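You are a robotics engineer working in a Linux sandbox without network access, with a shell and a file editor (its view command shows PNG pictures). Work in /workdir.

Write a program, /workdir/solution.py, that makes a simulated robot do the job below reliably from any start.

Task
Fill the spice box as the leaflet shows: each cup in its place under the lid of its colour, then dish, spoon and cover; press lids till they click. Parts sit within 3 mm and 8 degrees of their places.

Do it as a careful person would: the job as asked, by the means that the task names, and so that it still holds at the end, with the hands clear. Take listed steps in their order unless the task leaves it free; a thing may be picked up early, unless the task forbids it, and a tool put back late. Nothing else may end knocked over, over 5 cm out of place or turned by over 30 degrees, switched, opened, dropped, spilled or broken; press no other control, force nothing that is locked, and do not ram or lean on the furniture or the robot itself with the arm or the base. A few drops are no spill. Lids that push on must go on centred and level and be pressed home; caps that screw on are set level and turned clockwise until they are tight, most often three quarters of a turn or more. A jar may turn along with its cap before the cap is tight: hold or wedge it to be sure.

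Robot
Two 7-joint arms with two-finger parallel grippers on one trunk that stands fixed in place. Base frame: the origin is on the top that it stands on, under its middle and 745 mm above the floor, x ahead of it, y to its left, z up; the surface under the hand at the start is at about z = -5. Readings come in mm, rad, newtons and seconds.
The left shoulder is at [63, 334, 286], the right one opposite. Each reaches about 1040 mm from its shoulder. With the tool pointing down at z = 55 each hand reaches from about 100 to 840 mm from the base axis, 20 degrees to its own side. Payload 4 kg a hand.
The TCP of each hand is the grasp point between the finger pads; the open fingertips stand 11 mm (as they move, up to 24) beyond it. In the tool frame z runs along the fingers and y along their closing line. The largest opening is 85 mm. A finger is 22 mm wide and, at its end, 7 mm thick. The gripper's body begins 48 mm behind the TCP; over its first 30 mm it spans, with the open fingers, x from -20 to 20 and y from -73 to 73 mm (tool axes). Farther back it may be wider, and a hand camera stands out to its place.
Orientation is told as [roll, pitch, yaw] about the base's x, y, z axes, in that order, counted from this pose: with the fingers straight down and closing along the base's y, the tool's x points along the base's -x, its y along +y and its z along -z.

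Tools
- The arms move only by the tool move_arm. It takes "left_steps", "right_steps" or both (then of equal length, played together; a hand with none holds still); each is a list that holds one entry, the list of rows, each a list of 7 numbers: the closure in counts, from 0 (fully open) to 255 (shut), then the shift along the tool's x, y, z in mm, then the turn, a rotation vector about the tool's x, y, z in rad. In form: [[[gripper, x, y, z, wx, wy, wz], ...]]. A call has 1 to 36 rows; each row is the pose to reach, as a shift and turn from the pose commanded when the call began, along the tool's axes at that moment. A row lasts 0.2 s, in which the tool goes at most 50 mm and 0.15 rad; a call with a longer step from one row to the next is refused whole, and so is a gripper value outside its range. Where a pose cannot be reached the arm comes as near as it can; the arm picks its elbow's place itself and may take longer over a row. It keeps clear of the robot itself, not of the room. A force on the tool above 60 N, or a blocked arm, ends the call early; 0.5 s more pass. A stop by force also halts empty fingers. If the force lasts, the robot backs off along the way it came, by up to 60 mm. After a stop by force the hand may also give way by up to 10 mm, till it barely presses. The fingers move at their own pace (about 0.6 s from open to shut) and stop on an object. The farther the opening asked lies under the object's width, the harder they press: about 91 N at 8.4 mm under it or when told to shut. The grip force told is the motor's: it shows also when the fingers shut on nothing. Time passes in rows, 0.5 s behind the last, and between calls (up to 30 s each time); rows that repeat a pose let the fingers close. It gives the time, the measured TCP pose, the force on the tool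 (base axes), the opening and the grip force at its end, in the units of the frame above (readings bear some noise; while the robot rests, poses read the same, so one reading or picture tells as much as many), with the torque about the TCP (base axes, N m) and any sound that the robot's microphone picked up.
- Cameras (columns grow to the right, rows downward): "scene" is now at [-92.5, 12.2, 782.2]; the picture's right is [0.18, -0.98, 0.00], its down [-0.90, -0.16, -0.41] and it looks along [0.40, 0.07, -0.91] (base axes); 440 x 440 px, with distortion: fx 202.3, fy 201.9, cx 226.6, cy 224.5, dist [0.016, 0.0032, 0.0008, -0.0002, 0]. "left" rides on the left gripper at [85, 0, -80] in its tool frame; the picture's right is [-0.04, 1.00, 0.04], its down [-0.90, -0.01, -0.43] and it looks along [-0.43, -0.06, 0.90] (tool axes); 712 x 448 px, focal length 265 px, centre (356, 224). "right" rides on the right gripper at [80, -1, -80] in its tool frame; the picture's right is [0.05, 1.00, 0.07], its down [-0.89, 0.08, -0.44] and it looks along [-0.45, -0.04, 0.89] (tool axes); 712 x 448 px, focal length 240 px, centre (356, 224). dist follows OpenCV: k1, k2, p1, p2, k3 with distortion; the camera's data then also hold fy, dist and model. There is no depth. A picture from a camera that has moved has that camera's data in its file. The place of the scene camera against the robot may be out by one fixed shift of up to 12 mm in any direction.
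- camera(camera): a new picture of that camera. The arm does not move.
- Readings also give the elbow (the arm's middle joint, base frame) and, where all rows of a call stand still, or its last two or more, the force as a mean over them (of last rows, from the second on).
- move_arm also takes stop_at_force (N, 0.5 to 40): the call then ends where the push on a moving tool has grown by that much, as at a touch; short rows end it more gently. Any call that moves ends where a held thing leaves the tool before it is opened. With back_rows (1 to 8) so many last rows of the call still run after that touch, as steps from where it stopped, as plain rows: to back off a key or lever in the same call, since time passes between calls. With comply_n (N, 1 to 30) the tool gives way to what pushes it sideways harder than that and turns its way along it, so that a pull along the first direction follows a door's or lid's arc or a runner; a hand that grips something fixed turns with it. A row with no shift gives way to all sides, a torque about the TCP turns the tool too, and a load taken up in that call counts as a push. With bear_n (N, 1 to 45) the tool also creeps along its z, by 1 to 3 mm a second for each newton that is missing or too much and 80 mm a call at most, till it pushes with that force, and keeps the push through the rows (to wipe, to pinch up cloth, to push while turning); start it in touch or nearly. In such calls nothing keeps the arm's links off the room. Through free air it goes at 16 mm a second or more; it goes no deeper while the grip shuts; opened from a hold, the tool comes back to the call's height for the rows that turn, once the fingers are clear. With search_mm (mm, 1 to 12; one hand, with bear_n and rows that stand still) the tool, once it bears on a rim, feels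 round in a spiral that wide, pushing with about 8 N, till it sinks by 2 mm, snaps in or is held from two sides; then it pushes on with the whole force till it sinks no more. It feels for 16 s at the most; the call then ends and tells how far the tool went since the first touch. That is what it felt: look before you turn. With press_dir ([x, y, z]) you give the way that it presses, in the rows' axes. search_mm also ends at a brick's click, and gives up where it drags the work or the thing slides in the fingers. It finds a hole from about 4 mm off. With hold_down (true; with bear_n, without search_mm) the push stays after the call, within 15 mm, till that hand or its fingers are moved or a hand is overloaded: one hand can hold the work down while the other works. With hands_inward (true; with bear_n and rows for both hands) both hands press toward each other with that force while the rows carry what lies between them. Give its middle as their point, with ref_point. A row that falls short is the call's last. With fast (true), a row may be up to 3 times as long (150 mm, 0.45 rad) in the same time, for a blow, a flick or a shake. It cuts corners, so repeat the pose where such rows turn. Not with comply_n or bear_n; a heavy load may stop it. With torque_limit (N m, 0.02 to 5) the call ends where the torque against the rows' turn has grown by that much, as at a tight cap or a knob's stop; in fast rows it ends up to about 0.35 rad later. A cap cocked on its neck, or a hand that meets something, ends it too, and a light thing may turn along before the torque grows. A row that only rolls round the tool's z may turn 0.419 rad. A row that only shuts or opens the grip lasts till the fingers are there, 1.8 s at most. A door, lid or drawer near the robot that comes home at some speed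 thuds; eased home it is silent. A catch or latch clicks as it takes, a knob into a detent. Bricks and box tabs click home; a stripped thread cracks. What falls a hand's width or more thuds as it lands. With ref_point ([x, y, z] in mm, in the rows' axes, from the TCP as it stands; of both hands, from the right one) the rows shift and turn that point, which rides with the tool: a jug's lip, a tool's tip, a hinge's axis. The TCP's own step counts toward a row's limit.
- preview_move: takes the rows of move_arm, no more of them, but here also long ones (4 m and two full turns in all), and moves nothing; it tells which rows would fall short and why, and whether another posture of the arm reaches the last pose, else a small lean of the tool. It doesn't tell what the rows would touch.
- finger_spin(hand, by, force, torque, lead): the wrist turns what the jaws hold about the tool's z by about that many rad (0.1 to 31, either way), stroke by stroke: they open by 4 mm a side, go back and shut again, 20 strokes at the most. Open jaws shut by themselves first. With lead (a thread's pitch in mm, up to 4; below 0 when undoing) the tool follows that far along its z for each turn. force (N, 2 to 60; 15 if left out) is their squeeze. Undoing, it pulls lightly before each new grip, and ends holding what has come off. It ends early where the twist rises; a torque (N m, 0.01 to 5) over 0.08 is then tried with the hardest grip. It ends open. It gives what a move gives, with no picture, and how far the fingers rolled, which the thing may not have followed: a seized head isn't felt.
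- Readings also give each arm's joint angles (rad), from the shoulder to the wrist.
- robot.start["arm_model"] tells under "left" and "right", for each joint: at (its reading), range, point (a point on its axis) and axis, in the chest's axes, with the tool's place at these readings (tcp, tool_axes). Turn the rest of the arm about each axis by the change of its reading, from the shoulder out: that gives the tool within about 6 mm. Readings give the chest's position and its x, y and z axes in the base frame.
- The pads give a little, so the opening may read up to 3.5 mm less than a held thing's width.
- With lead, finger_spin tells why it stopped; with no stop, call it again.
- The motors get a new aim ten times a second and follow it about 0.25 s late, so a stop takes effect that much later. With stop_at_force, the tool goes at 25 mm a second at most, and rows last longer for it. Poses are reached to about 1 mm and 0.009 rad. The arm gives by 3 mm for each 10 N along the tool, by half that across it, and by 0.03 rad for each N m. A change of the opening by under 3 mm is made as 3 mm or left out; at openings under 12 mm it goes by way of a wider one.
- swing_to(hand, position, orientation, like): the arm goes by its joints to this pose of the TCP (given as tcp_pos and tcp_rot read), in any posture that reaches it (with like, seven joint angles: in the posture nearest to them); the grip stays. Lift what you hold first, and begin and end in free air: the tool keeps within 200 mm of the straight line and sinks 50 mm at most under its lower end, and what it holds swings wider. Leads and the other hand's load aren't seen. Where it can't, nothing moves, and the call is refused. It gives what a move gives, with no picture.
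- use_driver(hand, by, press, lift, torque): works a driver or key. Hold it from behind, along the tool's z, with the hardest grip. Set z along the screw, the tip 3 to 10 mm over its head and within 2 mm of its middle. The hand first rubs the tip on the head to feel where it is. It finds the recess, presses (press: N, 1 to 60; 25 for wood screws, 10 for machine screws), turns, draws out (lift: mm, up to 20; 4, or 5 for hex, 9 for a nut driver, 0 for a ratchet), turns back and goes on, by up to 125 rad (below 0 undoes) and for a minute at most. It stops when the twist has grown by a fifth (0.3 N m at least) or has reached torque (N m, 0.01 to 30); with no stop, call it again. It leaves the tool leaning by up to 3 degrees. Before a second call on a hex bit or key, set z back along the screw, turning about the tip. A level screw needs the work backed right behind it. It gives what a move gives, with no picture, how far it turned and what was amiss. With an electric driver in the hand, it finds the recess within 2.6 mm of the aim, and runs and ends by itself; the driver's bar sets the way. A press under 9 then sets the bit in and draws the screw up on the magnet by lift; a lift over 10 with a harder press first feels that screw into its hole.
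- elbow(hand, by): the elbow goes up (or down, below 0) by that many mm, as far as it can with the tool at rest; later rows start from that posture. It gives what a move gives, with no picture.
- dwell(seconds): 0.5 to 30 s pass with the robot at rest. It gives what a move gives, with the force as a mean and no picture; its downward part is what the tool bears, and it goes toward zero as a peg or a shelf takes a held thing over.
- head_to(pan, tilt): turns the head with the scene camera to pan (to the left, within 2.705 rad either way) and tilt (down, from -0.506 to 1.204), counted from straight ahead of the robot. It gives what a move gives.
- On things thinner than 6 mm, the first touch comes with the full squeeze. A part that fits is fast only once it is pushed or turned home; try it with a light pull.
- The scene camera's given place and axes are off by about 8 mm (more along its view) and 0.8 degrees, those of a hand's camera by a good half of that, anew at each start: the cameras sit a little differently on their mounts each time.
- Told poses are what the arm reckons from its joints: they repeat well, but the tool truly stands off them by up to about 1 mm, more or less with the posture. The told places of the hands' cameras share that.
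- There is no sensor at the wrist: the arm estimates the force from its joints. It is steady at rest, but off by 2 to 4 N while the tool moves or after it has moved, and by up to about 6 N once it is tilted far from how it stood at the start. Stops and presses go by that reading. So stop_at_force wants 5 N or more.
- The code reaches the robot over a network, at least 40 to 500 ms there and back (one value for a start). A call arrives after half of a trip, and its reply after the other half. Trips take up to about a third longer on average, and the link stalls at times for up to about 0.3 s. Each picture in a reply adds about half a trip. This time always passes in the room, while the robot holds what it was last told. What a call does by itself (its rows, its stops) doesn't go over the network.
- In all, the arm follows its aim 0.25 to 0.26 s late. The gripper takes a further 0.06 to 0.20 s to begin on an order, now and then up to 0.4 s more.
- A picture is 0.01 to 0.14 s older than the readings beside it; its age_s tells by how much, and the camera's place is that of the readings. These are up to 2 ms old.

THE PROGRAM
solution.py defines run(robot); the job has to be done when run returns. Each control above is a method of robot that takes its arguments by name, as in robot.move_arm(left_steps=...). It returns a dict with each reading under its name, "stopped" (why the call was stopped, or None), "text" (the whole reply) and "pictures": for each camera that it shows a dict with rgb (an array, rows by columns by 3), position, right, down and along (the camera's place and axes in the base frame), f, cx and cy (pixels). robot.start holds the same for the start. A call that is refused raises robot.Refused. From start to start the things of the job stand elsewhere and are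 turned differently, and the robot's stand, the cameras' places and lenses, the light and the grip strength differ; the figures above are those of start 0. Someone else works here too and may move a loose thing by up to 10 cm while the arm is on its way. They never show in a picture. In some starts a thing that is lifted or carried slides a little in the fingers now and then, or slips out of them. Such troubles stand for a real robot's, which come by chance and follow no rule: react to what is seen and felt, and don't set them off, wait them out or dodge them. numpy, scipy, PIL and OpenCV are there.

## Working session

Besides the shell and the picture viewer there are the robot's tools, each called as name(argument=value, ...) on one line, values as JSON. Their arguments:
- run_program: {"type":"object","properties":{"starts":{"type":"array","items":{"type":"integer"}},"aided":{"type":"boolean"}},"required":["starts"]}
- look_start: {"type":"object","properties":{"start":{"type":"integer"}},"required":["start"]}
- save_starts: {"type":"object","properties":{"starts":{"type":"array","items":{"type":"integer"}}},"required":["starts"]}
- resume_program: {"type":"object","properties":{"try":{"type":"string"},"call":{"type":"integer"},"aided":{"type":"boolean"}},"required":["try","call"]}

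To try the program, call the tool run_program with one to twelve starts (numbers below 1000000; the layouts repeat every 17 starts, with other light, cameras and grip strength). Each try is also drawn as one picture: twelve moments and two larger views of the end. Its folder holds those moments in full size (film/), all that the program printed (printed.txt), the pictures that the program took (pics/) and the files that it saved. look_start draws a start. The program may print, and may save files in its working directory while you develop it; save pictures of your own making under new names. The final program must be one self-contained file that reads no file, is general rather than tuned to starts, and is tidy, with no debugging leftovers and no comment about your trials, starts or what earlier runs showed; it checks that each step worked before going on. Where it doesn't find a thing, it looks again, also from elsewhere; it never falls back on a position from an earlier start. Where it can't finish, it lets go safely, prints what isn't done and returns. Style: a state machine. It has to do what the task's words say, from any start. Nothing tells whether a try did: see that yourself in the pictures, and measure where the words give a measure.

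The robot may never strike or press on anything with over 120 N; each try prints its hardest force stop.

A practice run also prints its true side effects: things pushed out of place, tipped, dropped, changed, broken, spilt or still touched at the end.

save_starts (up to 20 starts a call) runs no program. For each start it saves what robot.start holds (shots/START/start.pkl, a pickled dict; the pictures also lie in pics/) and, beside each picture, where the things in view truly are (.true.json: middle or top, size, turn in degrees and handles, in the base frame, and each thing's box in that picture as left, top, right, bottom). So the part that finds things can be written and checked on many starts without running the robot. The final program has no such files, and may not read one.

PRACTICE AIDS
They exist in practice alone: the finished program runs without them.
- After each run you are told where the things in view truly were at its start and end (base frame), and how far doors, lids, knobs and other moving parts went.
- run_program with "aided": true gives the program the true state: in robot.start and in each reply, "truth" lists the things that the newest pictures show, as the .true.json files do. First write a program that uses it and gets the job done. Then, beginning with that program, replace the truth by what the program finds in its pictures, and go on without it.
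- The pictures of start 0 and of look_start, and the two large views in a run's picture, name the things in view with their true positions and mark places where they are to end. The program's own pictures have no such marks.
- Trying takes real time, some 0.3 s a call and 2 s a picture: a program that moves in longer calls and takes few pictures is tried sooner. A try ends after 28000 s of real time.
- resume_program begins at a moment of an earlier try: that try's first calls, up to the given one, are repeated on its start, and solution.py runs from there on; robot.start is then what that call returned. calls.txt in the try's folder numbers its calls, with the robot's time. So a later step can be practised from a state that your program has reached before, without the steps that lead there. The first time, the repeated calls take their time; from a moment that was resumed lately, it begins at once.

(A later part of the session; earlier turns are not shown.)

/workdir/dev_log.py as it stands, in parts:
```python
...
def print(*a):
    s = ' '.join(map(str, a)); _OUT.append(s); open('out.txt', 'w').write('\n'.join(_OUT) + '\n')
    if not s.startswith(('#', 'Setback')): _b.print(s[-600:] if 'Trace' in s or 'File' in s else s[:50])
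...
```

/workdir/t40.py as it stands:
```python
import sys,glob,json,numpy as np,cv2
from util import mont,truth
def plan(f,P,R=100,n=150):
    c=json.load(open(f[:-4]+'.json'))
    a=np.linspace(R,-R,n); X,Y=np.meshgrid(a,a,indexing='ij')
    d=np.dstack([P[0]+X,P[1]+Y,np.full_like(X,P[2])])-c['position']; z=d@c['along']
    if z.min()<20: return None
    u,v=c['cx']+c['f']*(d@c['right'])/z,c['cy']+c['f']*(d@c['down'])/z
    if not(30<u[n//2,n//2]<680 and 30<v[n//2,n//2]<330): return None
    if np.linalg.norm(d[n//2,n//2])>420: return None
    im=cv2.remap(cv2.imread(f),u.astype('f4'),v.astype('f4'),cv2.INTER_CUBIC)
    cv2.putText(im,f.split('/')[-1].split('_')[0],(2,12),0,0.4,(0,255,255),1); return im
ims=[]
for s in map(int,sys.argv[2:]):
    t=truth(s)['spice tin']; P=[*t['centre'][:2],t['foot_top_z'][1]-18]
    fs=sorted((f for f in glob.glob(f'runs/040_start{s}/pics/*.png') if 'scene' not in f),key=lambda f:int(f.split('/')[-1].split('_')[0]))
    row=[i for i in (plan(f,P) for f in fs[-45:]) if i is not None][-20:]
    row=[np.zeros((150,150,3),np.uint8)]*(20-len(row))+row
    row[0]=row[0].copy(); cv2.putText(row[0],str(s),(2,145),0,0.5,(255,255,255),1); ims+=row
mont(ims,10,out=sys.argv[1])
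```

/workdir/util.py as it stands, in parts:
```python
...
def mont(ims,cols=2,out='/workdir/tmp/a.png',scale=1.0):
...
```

run_program(starts=[100010])

```text
start 100010: the program ran to its end; ended at 813 s after 465 calls; force stops 0; side effects: none; picture: runs/043_start100010/film.png
truly, at the start (base frame, mm): spice tin middle [462.0, 220.0, 37.0], turned -44.0 degrees; yellow turmeric cup middle [330.0, 529.0, 10.0], turned 114.0 degrees; red chilli cup middle [619.0, 521.0, 18.0], turned 160.0 degrees; green coriander cup middle [700.0, 531.0, 18.0], turned -41.0 degrees; white ginger cup middle [488.0, 513.0, 18.0], turned -78.0 degrees; blue mustard cup middle [398.0, 403.0, 18.0], turned -39.0 degrees; orange cumin cup middle [441.0, 676.0, 10.0], turned 137.0 degrees; black pepper cup middle [802.0, 422.0, 15.0], turned 145.0 degrees; inner dish middle [577.0, 383.0, 9.0], turned 85.0 degrees; brass spice spoon middle [346.0, 339.0, 6.0], turned 33.0 degrees; yellow cup lid middle [236.0, 227.0, 11.0], turned 129.0 degrees; red cup lid middle [424.0, -95.0, 3.0], turned -70.0 degrees; green cup lid middle [103.0, 75.0, 11.0], turned 83.0 degrees; white cup lid middle [283.0, 278.0, 11.0], turned 71.0 degrees; blue cup lid middle [114.0, -42.0, 3.0], turned 151.0 degrees; orange cup lid middle [165.0, 50.0, 11.0], turned -45.0 degrees
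truly, at the end (base frame, mm): spice tin middle [464.0, 221.0, 37.0], turned -43.0 degrees; spice tin cover middle [464.0, 221.0, 81.0], turned -131.0 degrees
Setback in carry: the left arm was stopped on its way: stopped in row 7 (left hand): the held thing left the tool; the commanded pose is now the measured one
The spice box is filled and closed.
```

run_program(starts=[200001,200002,200003,200004,200005,200006,200007,200008,200009,200010,200011,200012])

```text
start 200001: the program ran to its end; ended at 895 s after 507 calls; force stops 0; side effects: none; picture: runs/044_start200001/film.png
truly, at the start (base frame, mm): spice tin middle [392.0, -47.0, 38.0], turned -89.0 degrees; yellow turmeric cup middle [202.0, 382.0, 11.0], turned -21.0 degrees; red chilli cup middle [320.0, 378.0, 15.0], turned -124.0 degrees; green coriander cup middle [186.0, 147.0, 16.0], turned 140.0 degrees; white ginger cup middle [333.0, 307.0, 19.0], turned -76.0 degrees; blue mustard cup middle [237.0, 35.0, 19.0], turned -178.0 degrees; orange cumin cup middle [183.0, 261.0, 16.0], turned 98.0 degrees; black pepper cup middle [475.0, 373.0, 18.0], turned -85.0 degrees; inner dish middle [376.0, 152.0, 10.0], turned -145.0 degrees; brass spice spoon middle [245.0, -46.0, 7.0], turned -104.0 degrees; yellow cup lid middle [380.0, -485.0, 4.0], turned 24.0 degrees; red cup lid middle [593.0, -278.0, 4.0], turned 178.0 degrees; green cup lid middle [143.0, -173.0, 4.0], turned -17.0 degrees; white cup lid middle [226.0, -378.0, 10.0], turned 57.0 degrees; blue cup lid middle [266.0, -178.0, 12.0], turned -13.0 degrees; orange cup lid middle [343.0, -392.0, 12.0], turned 68.0 degrees
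truly, at the end (base frame, mm): spice tin middle [392.0, -47.0, 38.0], turned -89.0 degrees; yellow turmeric cup middle [392.0, -47.0, 23.0], turned -57.0 degrees; red chilli cup middle [428.0, -88.0, 23.0], turned 143.0 degrees; white ginger cup middle [412.0, 6.0, 23.0], turned -167.0 degrees; blue mustard cup middle [357.0, -5.0, 23.0], turned -165.0 degrees; orange cumin cup middle [339.0, -56.0, 23.0], turned 42.0 degrees; black pepper cup middle [374.0, -97.0, 23.0], turned -119.0 degrees; inner dish middle [392.0, -46.0, 68.0], turned -156.0 degrees; brass spice spoon middle [366.0, -62.0, 69.0], turned -148.0 degrees; yellow cup lid middle [392.0, -47.0, 46.0], turned 96.0 degrees; red cup lid middle [428.0, -88.0, 46.0], turned -103.0 degrees; green cup lid middle [447.0, -36.0, 46.0], turned 20.0 degrees; white cup lid middle [412.0, 6.0, 46.0], turned 19.0 degrees; blue cup lid middle [357.0, -5.0, 46.0], turned 16.0 degrees; orange cup lid middle [339.0, -56.0, 46.0], turned 122.0 degrees; black cup lid middle [374.0, -97.0, 46.0], turned -130.0 degrees
The spice box is filled and closed.

start 200002: the program ran to its end; ended at 875 s after 423 calls; force stops 0; side effects: none; picture: runs/044_start200002/film.png
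truly, at the start (base frame, mm): spice tin middle [366.0, -289.0, 40.0], turned -91.0 degrees; yellow turmeric cup middle [88.0, -96.0, 14.0], turned -74.0 degrees; red chilli cup middle [214.0, -38.0, 21.0], turned -107.0 degrees; green coriander cup middle [135.0, 53.0, 19.0], turned -40.0 degrees; white ginger cup middle [344.0, 44.0, 21.0], turned 176.0 degrees; blue mustard cup middle [206.0, -217.0, 21.0], turned -35.0 degrees; orange cumin cup middle [278.0, 101.0, 21.0], turned -84.0 degrees; black pepper cup middle [410.0, 71.0, 21.0], turned 44.0 degrees; inner dish middle [349.0, -95.0, 12.0], turned 49.0 degrees; brass spice spoon middle [206.0, -295.0, 9.0], turned 155.0 degrees; yellow cup lid middle [441.0, -679.0, 14.0], turned 166.0 degrees; red cup lid middle [314.0, -669.0, 14.0], turned -159.0 degrees; green cup lid middle [208.0, -496.0, 14.0], turned 44.0 degrees; white cup lid middle [215.0, -369.0, 14.0], turned 82.0 degrees; orange cup lid middle [368.0, -701.0, 14.0], turned 138.0 degrees; black cup lid middle [37.0, -596.0, 6.0], turned 133.0 degrees
truly, at the end (base frame, mm): spice tin middle [367.0, -289.0, 40.0], turned -90.0 degrees; inner dish middle [367.0, -289.0, 69.0], turned 16.0 degrees; brass spice spoon middle [344.0, -306.0, 70.0], turned -146.0 degrees; spice tin cover middle [367.0, -289.0, 83.0], turned 49.0 degrees
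Setback in carry: the right arm was stopped on its way: stopped in row 13 (right hand): the held thing left the tool; the commanded pose is now the measured one
The spice box is filled and closed.

start 200003: the program ran to its end; ended at 1251 s after 656 calls; force stops 0; side effects: none; picture: runs/044_start200003/film.png
truly, at the start (base frame, mm): spice tin middle [397.0, -206.0, 44.0], turned -80.0 degrees; yellow turmeric cup middle [127.0, 9.0, 17.0], turned 71.0 degrees; red chilli cup middle [338.0, 230.0, 22.0], turned 104.0 degrees; green coriander cup middle [103.0, -92.0, 17.0], turned 173.0 degrees; white ginger cup middle [239.0, -114.0, 25.0], turned 81.0 degrees; blue mustard cup middle [234.0, -19.0, 25.0], turned 68.0 degrees; orange cumin cup middle [291.0, 113.0, 25.0], turned -101.0 degrees; black pepper cup middle [491.0, 202.0, 23.0], turned -32.0 degrees; inner dish middle [393.0, -4.0, 16.0], turned -67.0 degrees; brass spice spoon middle [239.0, -209.0, 12.0], turned 93.0 degrees; yellow cup lid middle [239.0, -291.0, 18.0], turned 160.0 degrees; red cup lid middle [478.0, -583.0, 18.0], turned 108.0 degrees; green cup lid middle [330.0, -569.0, 18.0], turned 59.0 degrees; blue cup lid middle [264.0, -370.0, 18.0], turned -11.0 degrees; orange cup lid middle [403.0, -558.0, 18.0], turned 158.0 degrees; black cup lid middle [186.0, -410.0, 14.0], turned -18.0 degrees
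truly, at the end (base frame, mm): spice tin middle [398.0, -205.0, 44.0], turned -80.0 degrees; yellow turmeric cup middle [398.0, -207.0, 29.0], turned 41.0 degrees; red chilli cup middle [435.0, -247.0, 29.0], turned 128.0 degrees; green coriander cup middle [453.0, -194.0, 29.0], turned 74.0 degrees; white ginger cup middle [416.0, -152.0, 29.0], turned 42.0 degrees; blue mustard cup middle [361.0, -164.0, 29.0], turned 67.0 degrees; orange cumin cup middle [343.0, -217.0, 29.0], turned -68.0 degrees; black pepper cup middle [382.0, -258.0, 29.0], turned -151.0 degrees; inner dish middle [393.0, -4.0, 16.0], turned -67.0 degrees; brass spice spoon middle [239.0, -209.0, 12.0], turned 93.0 degrees; yellow cup lid middle [398.0, -207.0, 53.0], turned 173.0 degrees; red cup lid middle [435.0, -247.0, 53.0], turned 155.0 degrees; green cup lid middle [453.0, -194.0, 53.0], turned 118.0 degrees; white cup lid middle [416.0, -152.0, 53.0], turned -119.0 degrees; blue cup lid middle [361.0, -164.0, 53.0], turned -2.0 degrees; orange cup lid middle [343.0, -217.0, 53.0], turned -150.0 degrees
Setback in carry: the right arm was stopped on its way: stopped in row 12 (right hand): the held thing left the tool; the commanded pose is now the measured one
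Setback in grasp: the fingers shut to 0.0 mm on the black lid
Setback in approach: the black lid is no longer where it was
Setback in approach: the black lid is no longer where it was
Setback in search_widely: not to be seen: black lid
Setback in choose: no hand can get at the black lid
Setback in search_widely: not to be seen: black lid
Setback in choose: no hand can get at the black lid
Setback in approach: the black lid is no longer where it was
Setback in approach: the black lid is no longer where it was
Not fitted: black lid, dish, spoon, cover.

start 200004: the program ran to its end; ended at 956 s after 491 calls; force stops 0; side effects: none; picture: runs/044_start200004/film.png
truly, at the start (base frame, mm): spice tin middle [462.0, 220.0, 37.0], turned -44.0 degrees; yellow turmeric cup middle [330.0, 529.0, 10.0], turned 114.0 degrees; red chilli cup middle [619.0, 521.0, 18.0], turned 160.0 degrees; green coriander cup middle [700.0, 531.0, 18.0], turned -41.0 degrees; white ginger cup middle [488.0, 513.0, 18.0], turned -78.0 degrees; blue mustard cup middle [398.0, 403.0, 18.0], turned -39.0 degrees; orange cumin cup middle [441.0, 676.0, 10.0], turned 137.0 degrees; black pepper cup middle [802.0, 421.0, 15.0], turned 145.0 degrees; inner dish middle [577.0, 383.0, 9.0], turned 85.0 degrees; brass spice spoon middle [346.0, 339.0, 6.0], turned 33.0 degrees; yellow cup lid middle [236.0, 227.0, 11.0], turned 129.0 degrees; red cup lid middle [424.0, -95.0, 3.0], turned -70.0 degrees; green cup lid middle [103.0, 75.0, 11.0], turned 83.0 degrees; white cup lid middle [283.0, 278.0, 11.0], turned 71.0 degrees; blue cup lid middle [114.0, -42.0, 3.0], turned 151.0 degrees; orange cup lid middle [165.0, 50.0, 11.0], turned -45.0 degrees
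truly, at the end (base frame, mm): spice tin middle [465.0, 224.0, 37.0], turned -43.0 degrees; spice tin cover middle [465.0, 224.0, 81.0], turned -147.0 degrees
Setback in press: the blue lid does not click
Setback in press: the blue lid does not click
The spice box is filled and closed.

start 200005: the program ran to its end; ended at 908 s after 453 calls; force stops 0; side effects: none; picture: runs/044_start200005/film.png
truly, at the start (base frame, mm): spice tin middle [398.0, 21.0, 35.0], turned -91.0 degrees; yellow turmeric cup middle [165.0, 290.0, 11.0], turned -86.0 degrees; red chilli cup middle [426.0, 461.0, 17.0], turned 118.0 degrees; green coriander cup middle [117.0, 193.0, 11.0], turned -115.0 degrees; white ginger cup middle [498.0, 371.0, 18.0], turned -107.0 degrees; blue mustard cup middle [255.0, 152.0, 18.0], turned -2.0 degrees; orange cumin cup middle [368.0, 372.0, 18.0], turned -27.0 degrees; black pepper cup middle [253.0, 405.0, 18.0], turned 49.0 degrees; inner dish middle [423.0, 242.0, 11.0], turned -28.0 degrees; brass spice spoon middle [266.0, 64.0, 8.0], turned -93.0 degrees; yellow cup lid middle [311.0, -324.0, 12.0], turned 177.0 degrees; red cup lid middle [554.0, -286.0, 4.0], turned 50.0 degrees; green cup lid middle [175.0, -98.0, 9.0], turned 85.0 degrees; white cup lid middle [100.0, -203.0, 4.0], turned 148.0 degrees; blue cup lid middle [199.0, -292.0, 12.0], turned -107.0 degrees; orange cup lid middle [379.0, -283.0, 12.0], turned -77.0 degrees
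truly, at the end (base frame, mm): spice tin middle [399.0, 21.0, 35.0], turned -91.0 degrees; spice tin cover middle [399.0, 21.0, 74.0], turned -49.0 degrees; red tray middle [199.0, -692.0, 5.0], turned -102.0 degrees; yellow towel middle [-19.0, -607.0, 16.0], its own corners [[-6.0, -718.0, -4.0], [48.0, -667.0, 9.0], [-64.0, -477.0, -4.0], [4.0, -684.0, 38.0]], 18% lying open
The spice box is filled and closed.

start 200006: the program ran to its end; ended at 926 s after 480 calls; force stops 0; side effects: none; picture: runs/044_start200006/film.png
truly, at the start (base frame, mm): spice tin middle [367.0, 121.0, 45.0], turned 98.0 degrees; yellow turmeric cup middle [264.0, 229.0, 26.0], turned 17.0 degrees; red chilli cup middle [436.0, 537.0, 23.0], turned 80.0 degrees; green coriander cup middle [170.0, 340.0, 18.0], turned -148.0 degrees; white ginger cup middle [240.0, 292.0, 26.0], turned 173.0 degrees; blue mustard cup middle [343.0, 462.0, 26.0], turned 60.0 degrees; black pepper cup middle [525.0, 493.0, 24.0], turned -54.0 degrees; inner dish middle [398.0, 327.0, 16.0], turned 101.0 degrees; brass spice spoon middle [227.0, 131.0, 13.0], turned -96.0 degrees; yellow cup lid middle [236.0, -28.0, 18.0], turned 14.0 degrees; red cup lid middle [503.0, -234.0, 17.0], turned -124.0 degrees; green cup lid middle [401.0, -231.0, 18.0], turned -114.0 degrees; white cup lid middle [203.0, -194.0, 18.0], turned -175.0 degrees; blue cup lid middle [319.0, -283.0, 15.0], turned 82.0 degrees; orange cup lid middle [143.0, -3.0, 11.0], turned -54.0 degrees; black cup lid middle [120.0, -126.0, 11.0], turned -117.0 degrees
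truly, at the end (base frame, mm): spice tin middle [367.0, 121.0, 45.0], turned 98.0 degrees; inner dish middle [367.0, 121.0, 75.0], turned 71.0 degrees; brass spice spoon middle [341.0, 106.0, 76.0], turned -151.0 degrees; spice tin cover middle [367.0, 121.0, 89.0], turned 121.0 degrees; red tray middle [241.0, -579.0, 10.0], turned -86.0 degrees; yellow towel middle [26.0, -540.0, 20.0], its own corners [[47.0, -650.0, 1.0], [97.0, -595.0, 14.0], [-27.0, -414.0, 1.0], [54.0, -615.0, 43.0]], 18% lying open
The spice box is filled and closed.

start 200007: the program ran to its end; ended at 1071 s after 583 calls; force stops 0; side effects: none; picture: runs/044_start200007/film.png
truly, at the start (base frame, mm): spice tin middle [351.0, -11.0, 37.0], turned -89.0 degrees; yellow turmeric cup middle [11.0, 182.0, 11.0], turned -143.0 degrees; red chilli cup middle [351.0, 394.0, 19.0], turned -18.0 degrees; green coriander cup middle [254.0, 256.0, 19.0], turned -119.0 degrees; white ginger cup middle [217.0, 71.0, 19.0], turned 43.0 degrees; blue mustard cup middle [305.0, 316.0, 19.0], turned -179.0 degrees; orange cumin cup middle [475.0, 337.0, 19.0], turned 13.0 degrees; black pepper cup middle [255.0, 137.0, 19.0], turned -144.0 degrees; inner dish middle [394.0, 172.0, 11.0], turned 79.0 degrees; brass spice spoon middle [221.0, -4.0, 7.0], turned 80.0 degrees; yellow cup lid middle [200.0, -247.0, 12.0], turned -177.0 degrees; red cup lid middle [553.0, -325.0, 4.0], turned -138.0 degrees; green cup lid middle [224.0, -370.0, 12.0], turned 86.0 degrees; white cup lid middle [333.0, -354.0, 12.0], turned 128.0 degrees; blue cup lid middle [242.0, -103.0, 12.0], turned 42.0 degrees; orange cup lid middle [114.0, -139.0, 4.0], turned 152.0 degrees
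truly, at the end (base frame, mm): spice tin middle [351.0, -13.0, 37.0], turned -89.0 degrees; spice tin cover middle [351.0, -13.0, 79.0], turned 52.0 degrees; red tray middle [191.0, -678.0, 4.0], turned -84.0 degrees; yellow towel middle [-45.0, -652.0, 15.0], its own corners [[-30.0, -762.0, -5.0], [23.0, -711.0, 9.0], [-90.0, -522.0, -5.0], [-21.0, -728.0, 37.0]], 18% lying open
Setback in grasp: the fingers shut to 0.0 mm on the black cup
The spice box is filled and closed.

start 200008: the program ran to its end; ended at 942 s after 451 calls; force stops 0; side effects: none; picture: runs/044_start200008/film.png
truly, at the start (base frame, mm): spice tin middle [406.0, -255.0, 42.0], turned -66.0 degrees; yellow turmeric cup middle [180.0, 12.0, 23.0], turned -49.0 degrees; red chilli cup middle [383.0, 145.0, 23.0], turned -144.0 degrees; green coriander cup middle [139.0, -190.0, 16.0], turned 101.0 degrees; white ginger cup middle [287.0, 29.0, 23.0], turned 37.0 degrees; blue mustard cup middle [190.0, 109.0, 23.0], turned 70.0 degrees; orange cumin cup middle [242.0, -198.0, 23.0], turned 116.0 degrees; black pepper cup middle [470.0, 77.0, 23.0], turned -69.0 degrees; inner dish middle [388.0, -60.0, 14.0], turned -48.0 degrees; brass spice spoon middle [258.0, -304.0, 10.0], turned 89.0 degrees; yellow cup lid middle [270.0, -401.0, 16.0], turned -29.0 degrees; red cup lid middle [519.0, -695.0, 15.0], turned 57.0 degrees; blue cup lid middle [382.0, -623.0, 16.0], turned 67.0 degrees; orange cup lid middle [448.0, -636.0, 16.0], turned 11.0 degrees; black cup lid middle [147.0, -665.0, 8.0], turned 5.0 degrees; spice tin cover middle [408.0, -479.0, 21.0], turned -88.0 degrees
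truly, at the end (base frame, mm): spice tin middle [407.0, -254.0, 42.0], turned -66.0 degrees; inner dish middle [407.0, -254.0, 73.0], turned -74.0 degrees; brass spice spoon middle [382.0, -273.0, 74.0], turned -143.0 degrees; spice tin cover middle [407.0, -254.0, 87.0], turned -55.0 degrees
Setback in approach: the left arm finds no way to the green lid
Setback in approach: the left arm finds no way to the green lid
The spice box is filled and closed.

start 200009: the program ran to its end; ended at 1158 s after 519 calls; force stops 0; side effects: none; picture: runs/044_start200009/film.png
truly, at the start (base frame, mm): spice tin middle [370.0, -83.0, 31.0], turned -86.0 degrees; yellow turmeric cup middle [132.0, 107.0, 6.0], turned 123.0 degrees; red chilli cup middle [365.0, 333.0, 11.0], turned -106.0 degrees; green coriander cup middle [230.0, 182.0, 14.0], turned -67.0 degrees; white ginger cup middle [274.0, 328.0, 11.0], turned -165.0 degrees; blue mustard cup middle [133.0, -251.0, 6.0], turned 170.0 degrees; orange cumin cup middle [141.0, 189.0, 9.0], turned -77.0 degrees; black pepper cup middle [449.0, 333.0, 12.0], turned -44.0 degrees; inner dish middle [363.0, 87.0, 6.0], turned 50.0 degrees; brass spice spoon middle [238.0, -63.0, 3.0], turned -62.0 degrees; yellow cup lid middle [328.0, -504.0, 4.0], turned -172.0 degrees; red cup lid middle [500.0, -515.0, 0.0], turned 163.0 degrees; green cup lid middle [242.0, -168.0, 7.0], turned -160.0 degrees; white cup lid middle [235.0, -265.0, 7.0], turned 56.0 degrees; blue cup lid middle [217.0, -465.0, 7.0], turned 80.0 degrees; orange cup lid middle [381.0, -401.0, 7.0], turned 81.0 degrees
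truly, at the end (base frame, mm): spice tin middle [370.0, -83.0, 31.0], turned -86.0 degrees; yellow turmeric cup middle [370.0, -83.0, 18.0], turned 83.0 degrees; green coriander cup middle [418.0, -75.0, 18.0], turned -122.0 degrees; white ginger cup middle [387.0, -37.0, 18.0], turned 106.0 degrees; blue mustard cup middle [338.0, -45.0, 18.0], turned 72.0 degrees; orange cumin cup middle [322.0, -92.0, 18.0], turned 84.0 degrees; black pepper cup middle [353.0, -130.0, 18.0], turned -61.0 degrees; inner dish middle [371.0, -83.0, 58.0], turned 39.0 degrees; brass spice spoon middle [348.0, -98.0, 59.0], turned -148.0 degrees; yellow cup lid middle [370.0, -83.0, 39.0], turned -53.0 degrees; red cup lid middle [402.0, -120.0, 39.0], turned -80.0 degrees; green cup lid middle [418.0, -75.0, 39.0], turned -128.0 degrees; white cup lid middle [387.0, -37.0, 39.0], turned 41.0 degrees; blue cup lid middle [338.0, -45.0, 39.0], turned 99.0 degrees; orange cup lid middle [322.0, -92.0, 39.0], turned 131.0 degrees; black cup lid middle [353.0, -130.0, 39.0], turned -154.0 degrees
Setback in sight: the orange cup has slid in the fingers
Setback in grasp: the fingers shut to 0.0 mm on the cover
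The spice box is filled and closed.

start 200010: the program ran to its end; ended at 949 s after 538 calls; force stops 0; side effects: none; picture: runs/044_start200010/film.png
truly, at the start (base frame, mm): spice tin middle [389.0, -46.0, 38.0], turned -90.0 degrees; yellow turmeric cup middle [404.0, 285.0, 18.0], turned -70.0 degrees; red chilli cup middle [198.0, 324.0, 18.0], turned -159.0 degrees; green coriander cup middle [130.0, 34.0, 11.0], turned -2.0 degrees; white ginger cup middle [388.0, 364.0, 18.0], turned 69.0 degrees; blue mustard cup middle [267.0, 336.0, 18.0], turned 33.0 degrees; orange cumin cup middle [117.0, 209.0, 11.0], turned -78.0 degrees; black pepper cup middle [262.0, -80.0, 18.0], turned 75.0 degrees; inner dish middle [354.0, 143.0, 9.0], turned -42.0 degrees; brass spice spoon middle [125.0, -223.0, -2.0], turned -18.0 degrees; yellow cup lid middle [361.0, -424.0, 11.0], turned 128.0 degrees; red cup lid middle [653.0, -437.0, 3.0], turned 144.0 degrees; green cup lid middle [259.0, -149.0, 11.0], turned 104.0 degrees; white cup lid middle [183.0, -398.0, 3.0], turned 120.0 degrees; blue cup lid middle [267.0, -241.0, 11.0], turned -130.0 degrees; orange cup lid middle [450.0, -404.0, 11.0], turned -153.0 degrees
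truly, at the end (base frame, mm): spice tin middle [392.0, -47.0, 38.0], turned -90.0 degrees; spice tin cover middle [392.0, -47.0, 83.0], turned 161.0 degrees; yellow towel middle [117.0, -772.0, 13.0], its own corners [[153.0, -878.0, -7.0], [196.0, -817.0, 7.0], [48.0, -654.0, -7.0], [156.0, -843.0, 35.0]], 18% lying open; red tray middle [370.0, -820.0, 2.0], turned -84.0 degrees
Setback in carry: the right arm was stopped on its way: stopped in row 12 (right hand): the held thing left the tool; the commanded pose is now the measured one
Setback in sight: the spoon has slid in the fingers
The spice box is filled and closed.

start 200011: the program ran to its end; ended at 964 s after 509 calls; force stops 0; side effects: none; picture: runs/044_start200011/film.png
truly, at the start (base frame, mm): spice tin middle [366.0, -162.0, 38.0], turned -89.0 degrees; yellow turmeric cup middle [247.0, -35.0, 21.0], turned -106.0 degrees; red chilli cup middle [409.0, 259.0, 21.0], turned -8.0 degrees; green coriander cup middle [53.0, 127.0, 13.0], turned -176.0 degrees; white ginger cup middle [520.0, 203.0, 18.0], turned -156.0 degrees; blue mustard cup middle [241.0, 282.0, 21.0], turned -29.0 degrees; orange cumin cup middle [95.0, 39.0, 13.0], turned 95.0 degrees; black pepper cup middle [480.0, 280.0, 21.0], turned 151.0 degrees; inner dish middle [391.0, 44.0, 13.0], turned 152.0 degrees; brass spice spoon middle [242.0, -102.0, 10.0], turned 140.0 degrees; yellow cup lid middle [264.0, -480.0, 14.0], turned 34.0 degrees; red cup lid middle [420.0, -572.0, 12.0], turned -20.0 degrees; green cup lid middle [105.0, -235.0, 7.0], turned 20.0 degrees; blue cup lid middle [236.0, -191.0, 14.0], turned 179.0 degrees; orange cup lid middle [337.0, -534.0, 14.0],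 turned 170.0 degrees; black cup lid middle [182.0, -457.0, 14.0], turned 105.0 degrees
truly, at the end (base frame, mm): spice tin middle [367.0, -163.0, 38.0], turned -89.0 degrees; yellow turmeric cup middle [367.0, -163.0, 25.0], turned -130.0 degrees; green coriander cup middle [417.0, -157.0, 25.0], turned 112.0 degrees; white ginger cup middle [386.0, -119.0, 25.0], turned 100.0 degrees; blue mustard cup middle [338.0, -123.0, 25.0], turned -164.0 degrees; orange cumin cup middle [318.0, -169.0, 25.0], turned -47.0 degrees; black pepper cup middle [349.0, -208.0, 25.0], turned -146.0 degrees; inner dish middle [367.0, -163.0, 66.0], turned 136.0 degrees; brass spice spoon middle [343.0, -176.0, 66.0], turned -152.0 degrees; yellow cup lid middle [367.0, -163.0, 46.0], turned 102.0 degrees; red cup lid middle [398.0, -203.0, 46.0], turned -179.0 degrees; green cup lid middle [417.0, -157.0, 46.0], turned 80.0 degrees; white cup lid middle [386.0, -119.0, 46.0], turned 138.0 degrees; blue cup lid middle [338.0, -123.0, 46.0], turned 150.0 degrees; orange cup lid middle [318.0, -169.0, 46.0], turned -119.0 degrees; black cup lid middle [349.0, -208.0, 46.0], turned 147.0 degrees
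Setback in carry: the left arm was stopped on its way: stopped in row 11 (left hand): the held thing left the tool; the commanded pose is now the measured one
Setback in approach: the red cup lies a little differently
The spice box is filled and closed.

start 200012: the program ran to its end; ended at 943 s after 516 calls; force stops 0; side effects: none; picture: runs/044_start200012/film.png
truly, at the start (base frame, mm): spice tin middle [376.0, -73.0, 41.0], turned 80.0 degrees; yellow turmeric cup middle [356.0, 320.0, 22.0], turned -32.0 degrees; red chilli cup middle [296.0, 235.0, 22.0], turned 98.0 degrees; green coriander cup middle [145.0, 40.0, 14.0], turned -4.0 degrees; white ginger cup middle [229.0, 11.0, 22.0], turned 11.0 degrees; blue mustard cup middle [218.0, 279.0, 22.0], turned -149.0 degrees; orange cumin cup middle [137.0, 173.0, 14.0], turned -81.0 degrees; black pepper cup middle [513.0, 357.0, 14.0], turned -108.0 degrees; inner dish middle [366.0, 121.0, 12.0], turned 50.0 degrees; brass spice spoon middle [239.0, -79.0, 9.0], turned 89.0 degrees; yellow cup lid middle [339.0, -498.0, 12.0], turned -104.0 degrees; red cup lid middle [566.0, -388.0, 7.0], turned 118.0 degrees; green cup lid middle [229.0, -421.0, 14.0], turned -28.0 degrees; white cup lid middle [236.0, -223.0, 14.0], turned -81.0 degrees; blue cup lid middle [376.0, -436.0, 14.0], turned 108.0 degrees; orange cup lid middle [105.0, -220.0, 7.0], turned 152.0 degrees
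truly, at the end (base frame, mm): spice tin middle [376.0, -72.0, 41.0], turned 80.0 degrees; spice tin cover middle [376.0, -72.0, 86.0], turned 53.0 degrees; red tray middle [291.0, -765.0, 6.0], turned -110.0 degrees; yellow towel middle [29.0, -755.0, 17.0], its own corners [[54.0, -864.0, -3.0], [102.0, -808.0, 10.0], [-27.0, -630.0, -3.0], [60.0, -829.0, 39.0]], 18% lying open
The spice box is filled and closed.
```

```bash
cd /workdir && sed -i 's#runs/040_start{s}#runs/{RUN}_start{s}#; s#^ims=\[\]#ims=[]; import os; RUN=os.environ.get("RUN","040")#' t40.py && cat > u5.py <<'EOF'
import glob,sys,cv2
from util import mont
run=sys.argv[1]; a,b=int(sys.argv[2]),int(sys.argv[3])
fs=sorted(glob.glob(f'runs/{run}/pics/*.png'),key=lambda f:int(f.split('/')[-1].split('_')[0]))
print([f.split('/')[-1][:-4] for f in fs])
ims=[]
for f in fs:
    n=int(f.split('/')[-1].split('_')[0])
    if a<=n<=b:
        im=cv2.resize(cv2.imread(f),(356,224),interpolation=cv2.INTER_AREA); cv2.putText(im,f.split('/')[-1][:-4],(3,14),0,.5,(0,255,255),1); ims.append(im)
mont(ims[:24],4)
EOF
python3 u5.py 044_start200003 380 520
```

```text
['000_scene', '000_left', '000_right', '001_scene', '010_left', '013_left', '017_left', '022_left', '032_right', '036_right', '039_right', '043_right', '046_right', '051_right', '055_right', '061_right', '069_right', '076_right', '083_left', '092_left', '098_left', '101_left', '109_left', '115_left', '119_left', '127_left', '133_left', '136_left', '144_left', '150_left', '153_left', '161_left', '167_left', '170_left', '179_left', '184_left', '187_left', '195_left', '212_left', '219_right', '226_right', '240_right', '244_right', '255_right', '260_right', '264_right', '271_right', '286_right', '289_right', '297_right', '304_right', '312_right', '326_right',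 '332_left', '340_left', '355_left', '361_right', '368_right', '380_right', '387_left', '399_right', '403_right', '407_right', '414_right', '417_right', '423_left', '427_left', '430_left', '434_left', '440_right', '443_right', '446_right', '449_right', '453_right', '456_right', '460_right', '466_right', '470_right', '476_left', '479_left', '482_left', '486_left', '492_right', '495_right', '498_right', '502_right', '505_right', '508_right', '514_left', '517_left', '520_left', '524_left', '528_left', '535_right', '538_right', '541_right', '544_right', '547_right', '550_right', '554_right', '559_right', '565_left', '568_left', '571_left', '575_left', '582_right', '585_right', '588_right', '591_right', '594_right', '597_right', '603_left', '606_left', '609_left', '614_left', '618_left', '623_right', '626_right', '629_right', '632_right', '635_right', '638_right', '641_right', '646_right', '651_left', '654_left', '657_left', '661_left', '669_right', '679_right', '682_right', '685_right', '688_right', '692_right', '698_right', '701_right', '706_right']
```

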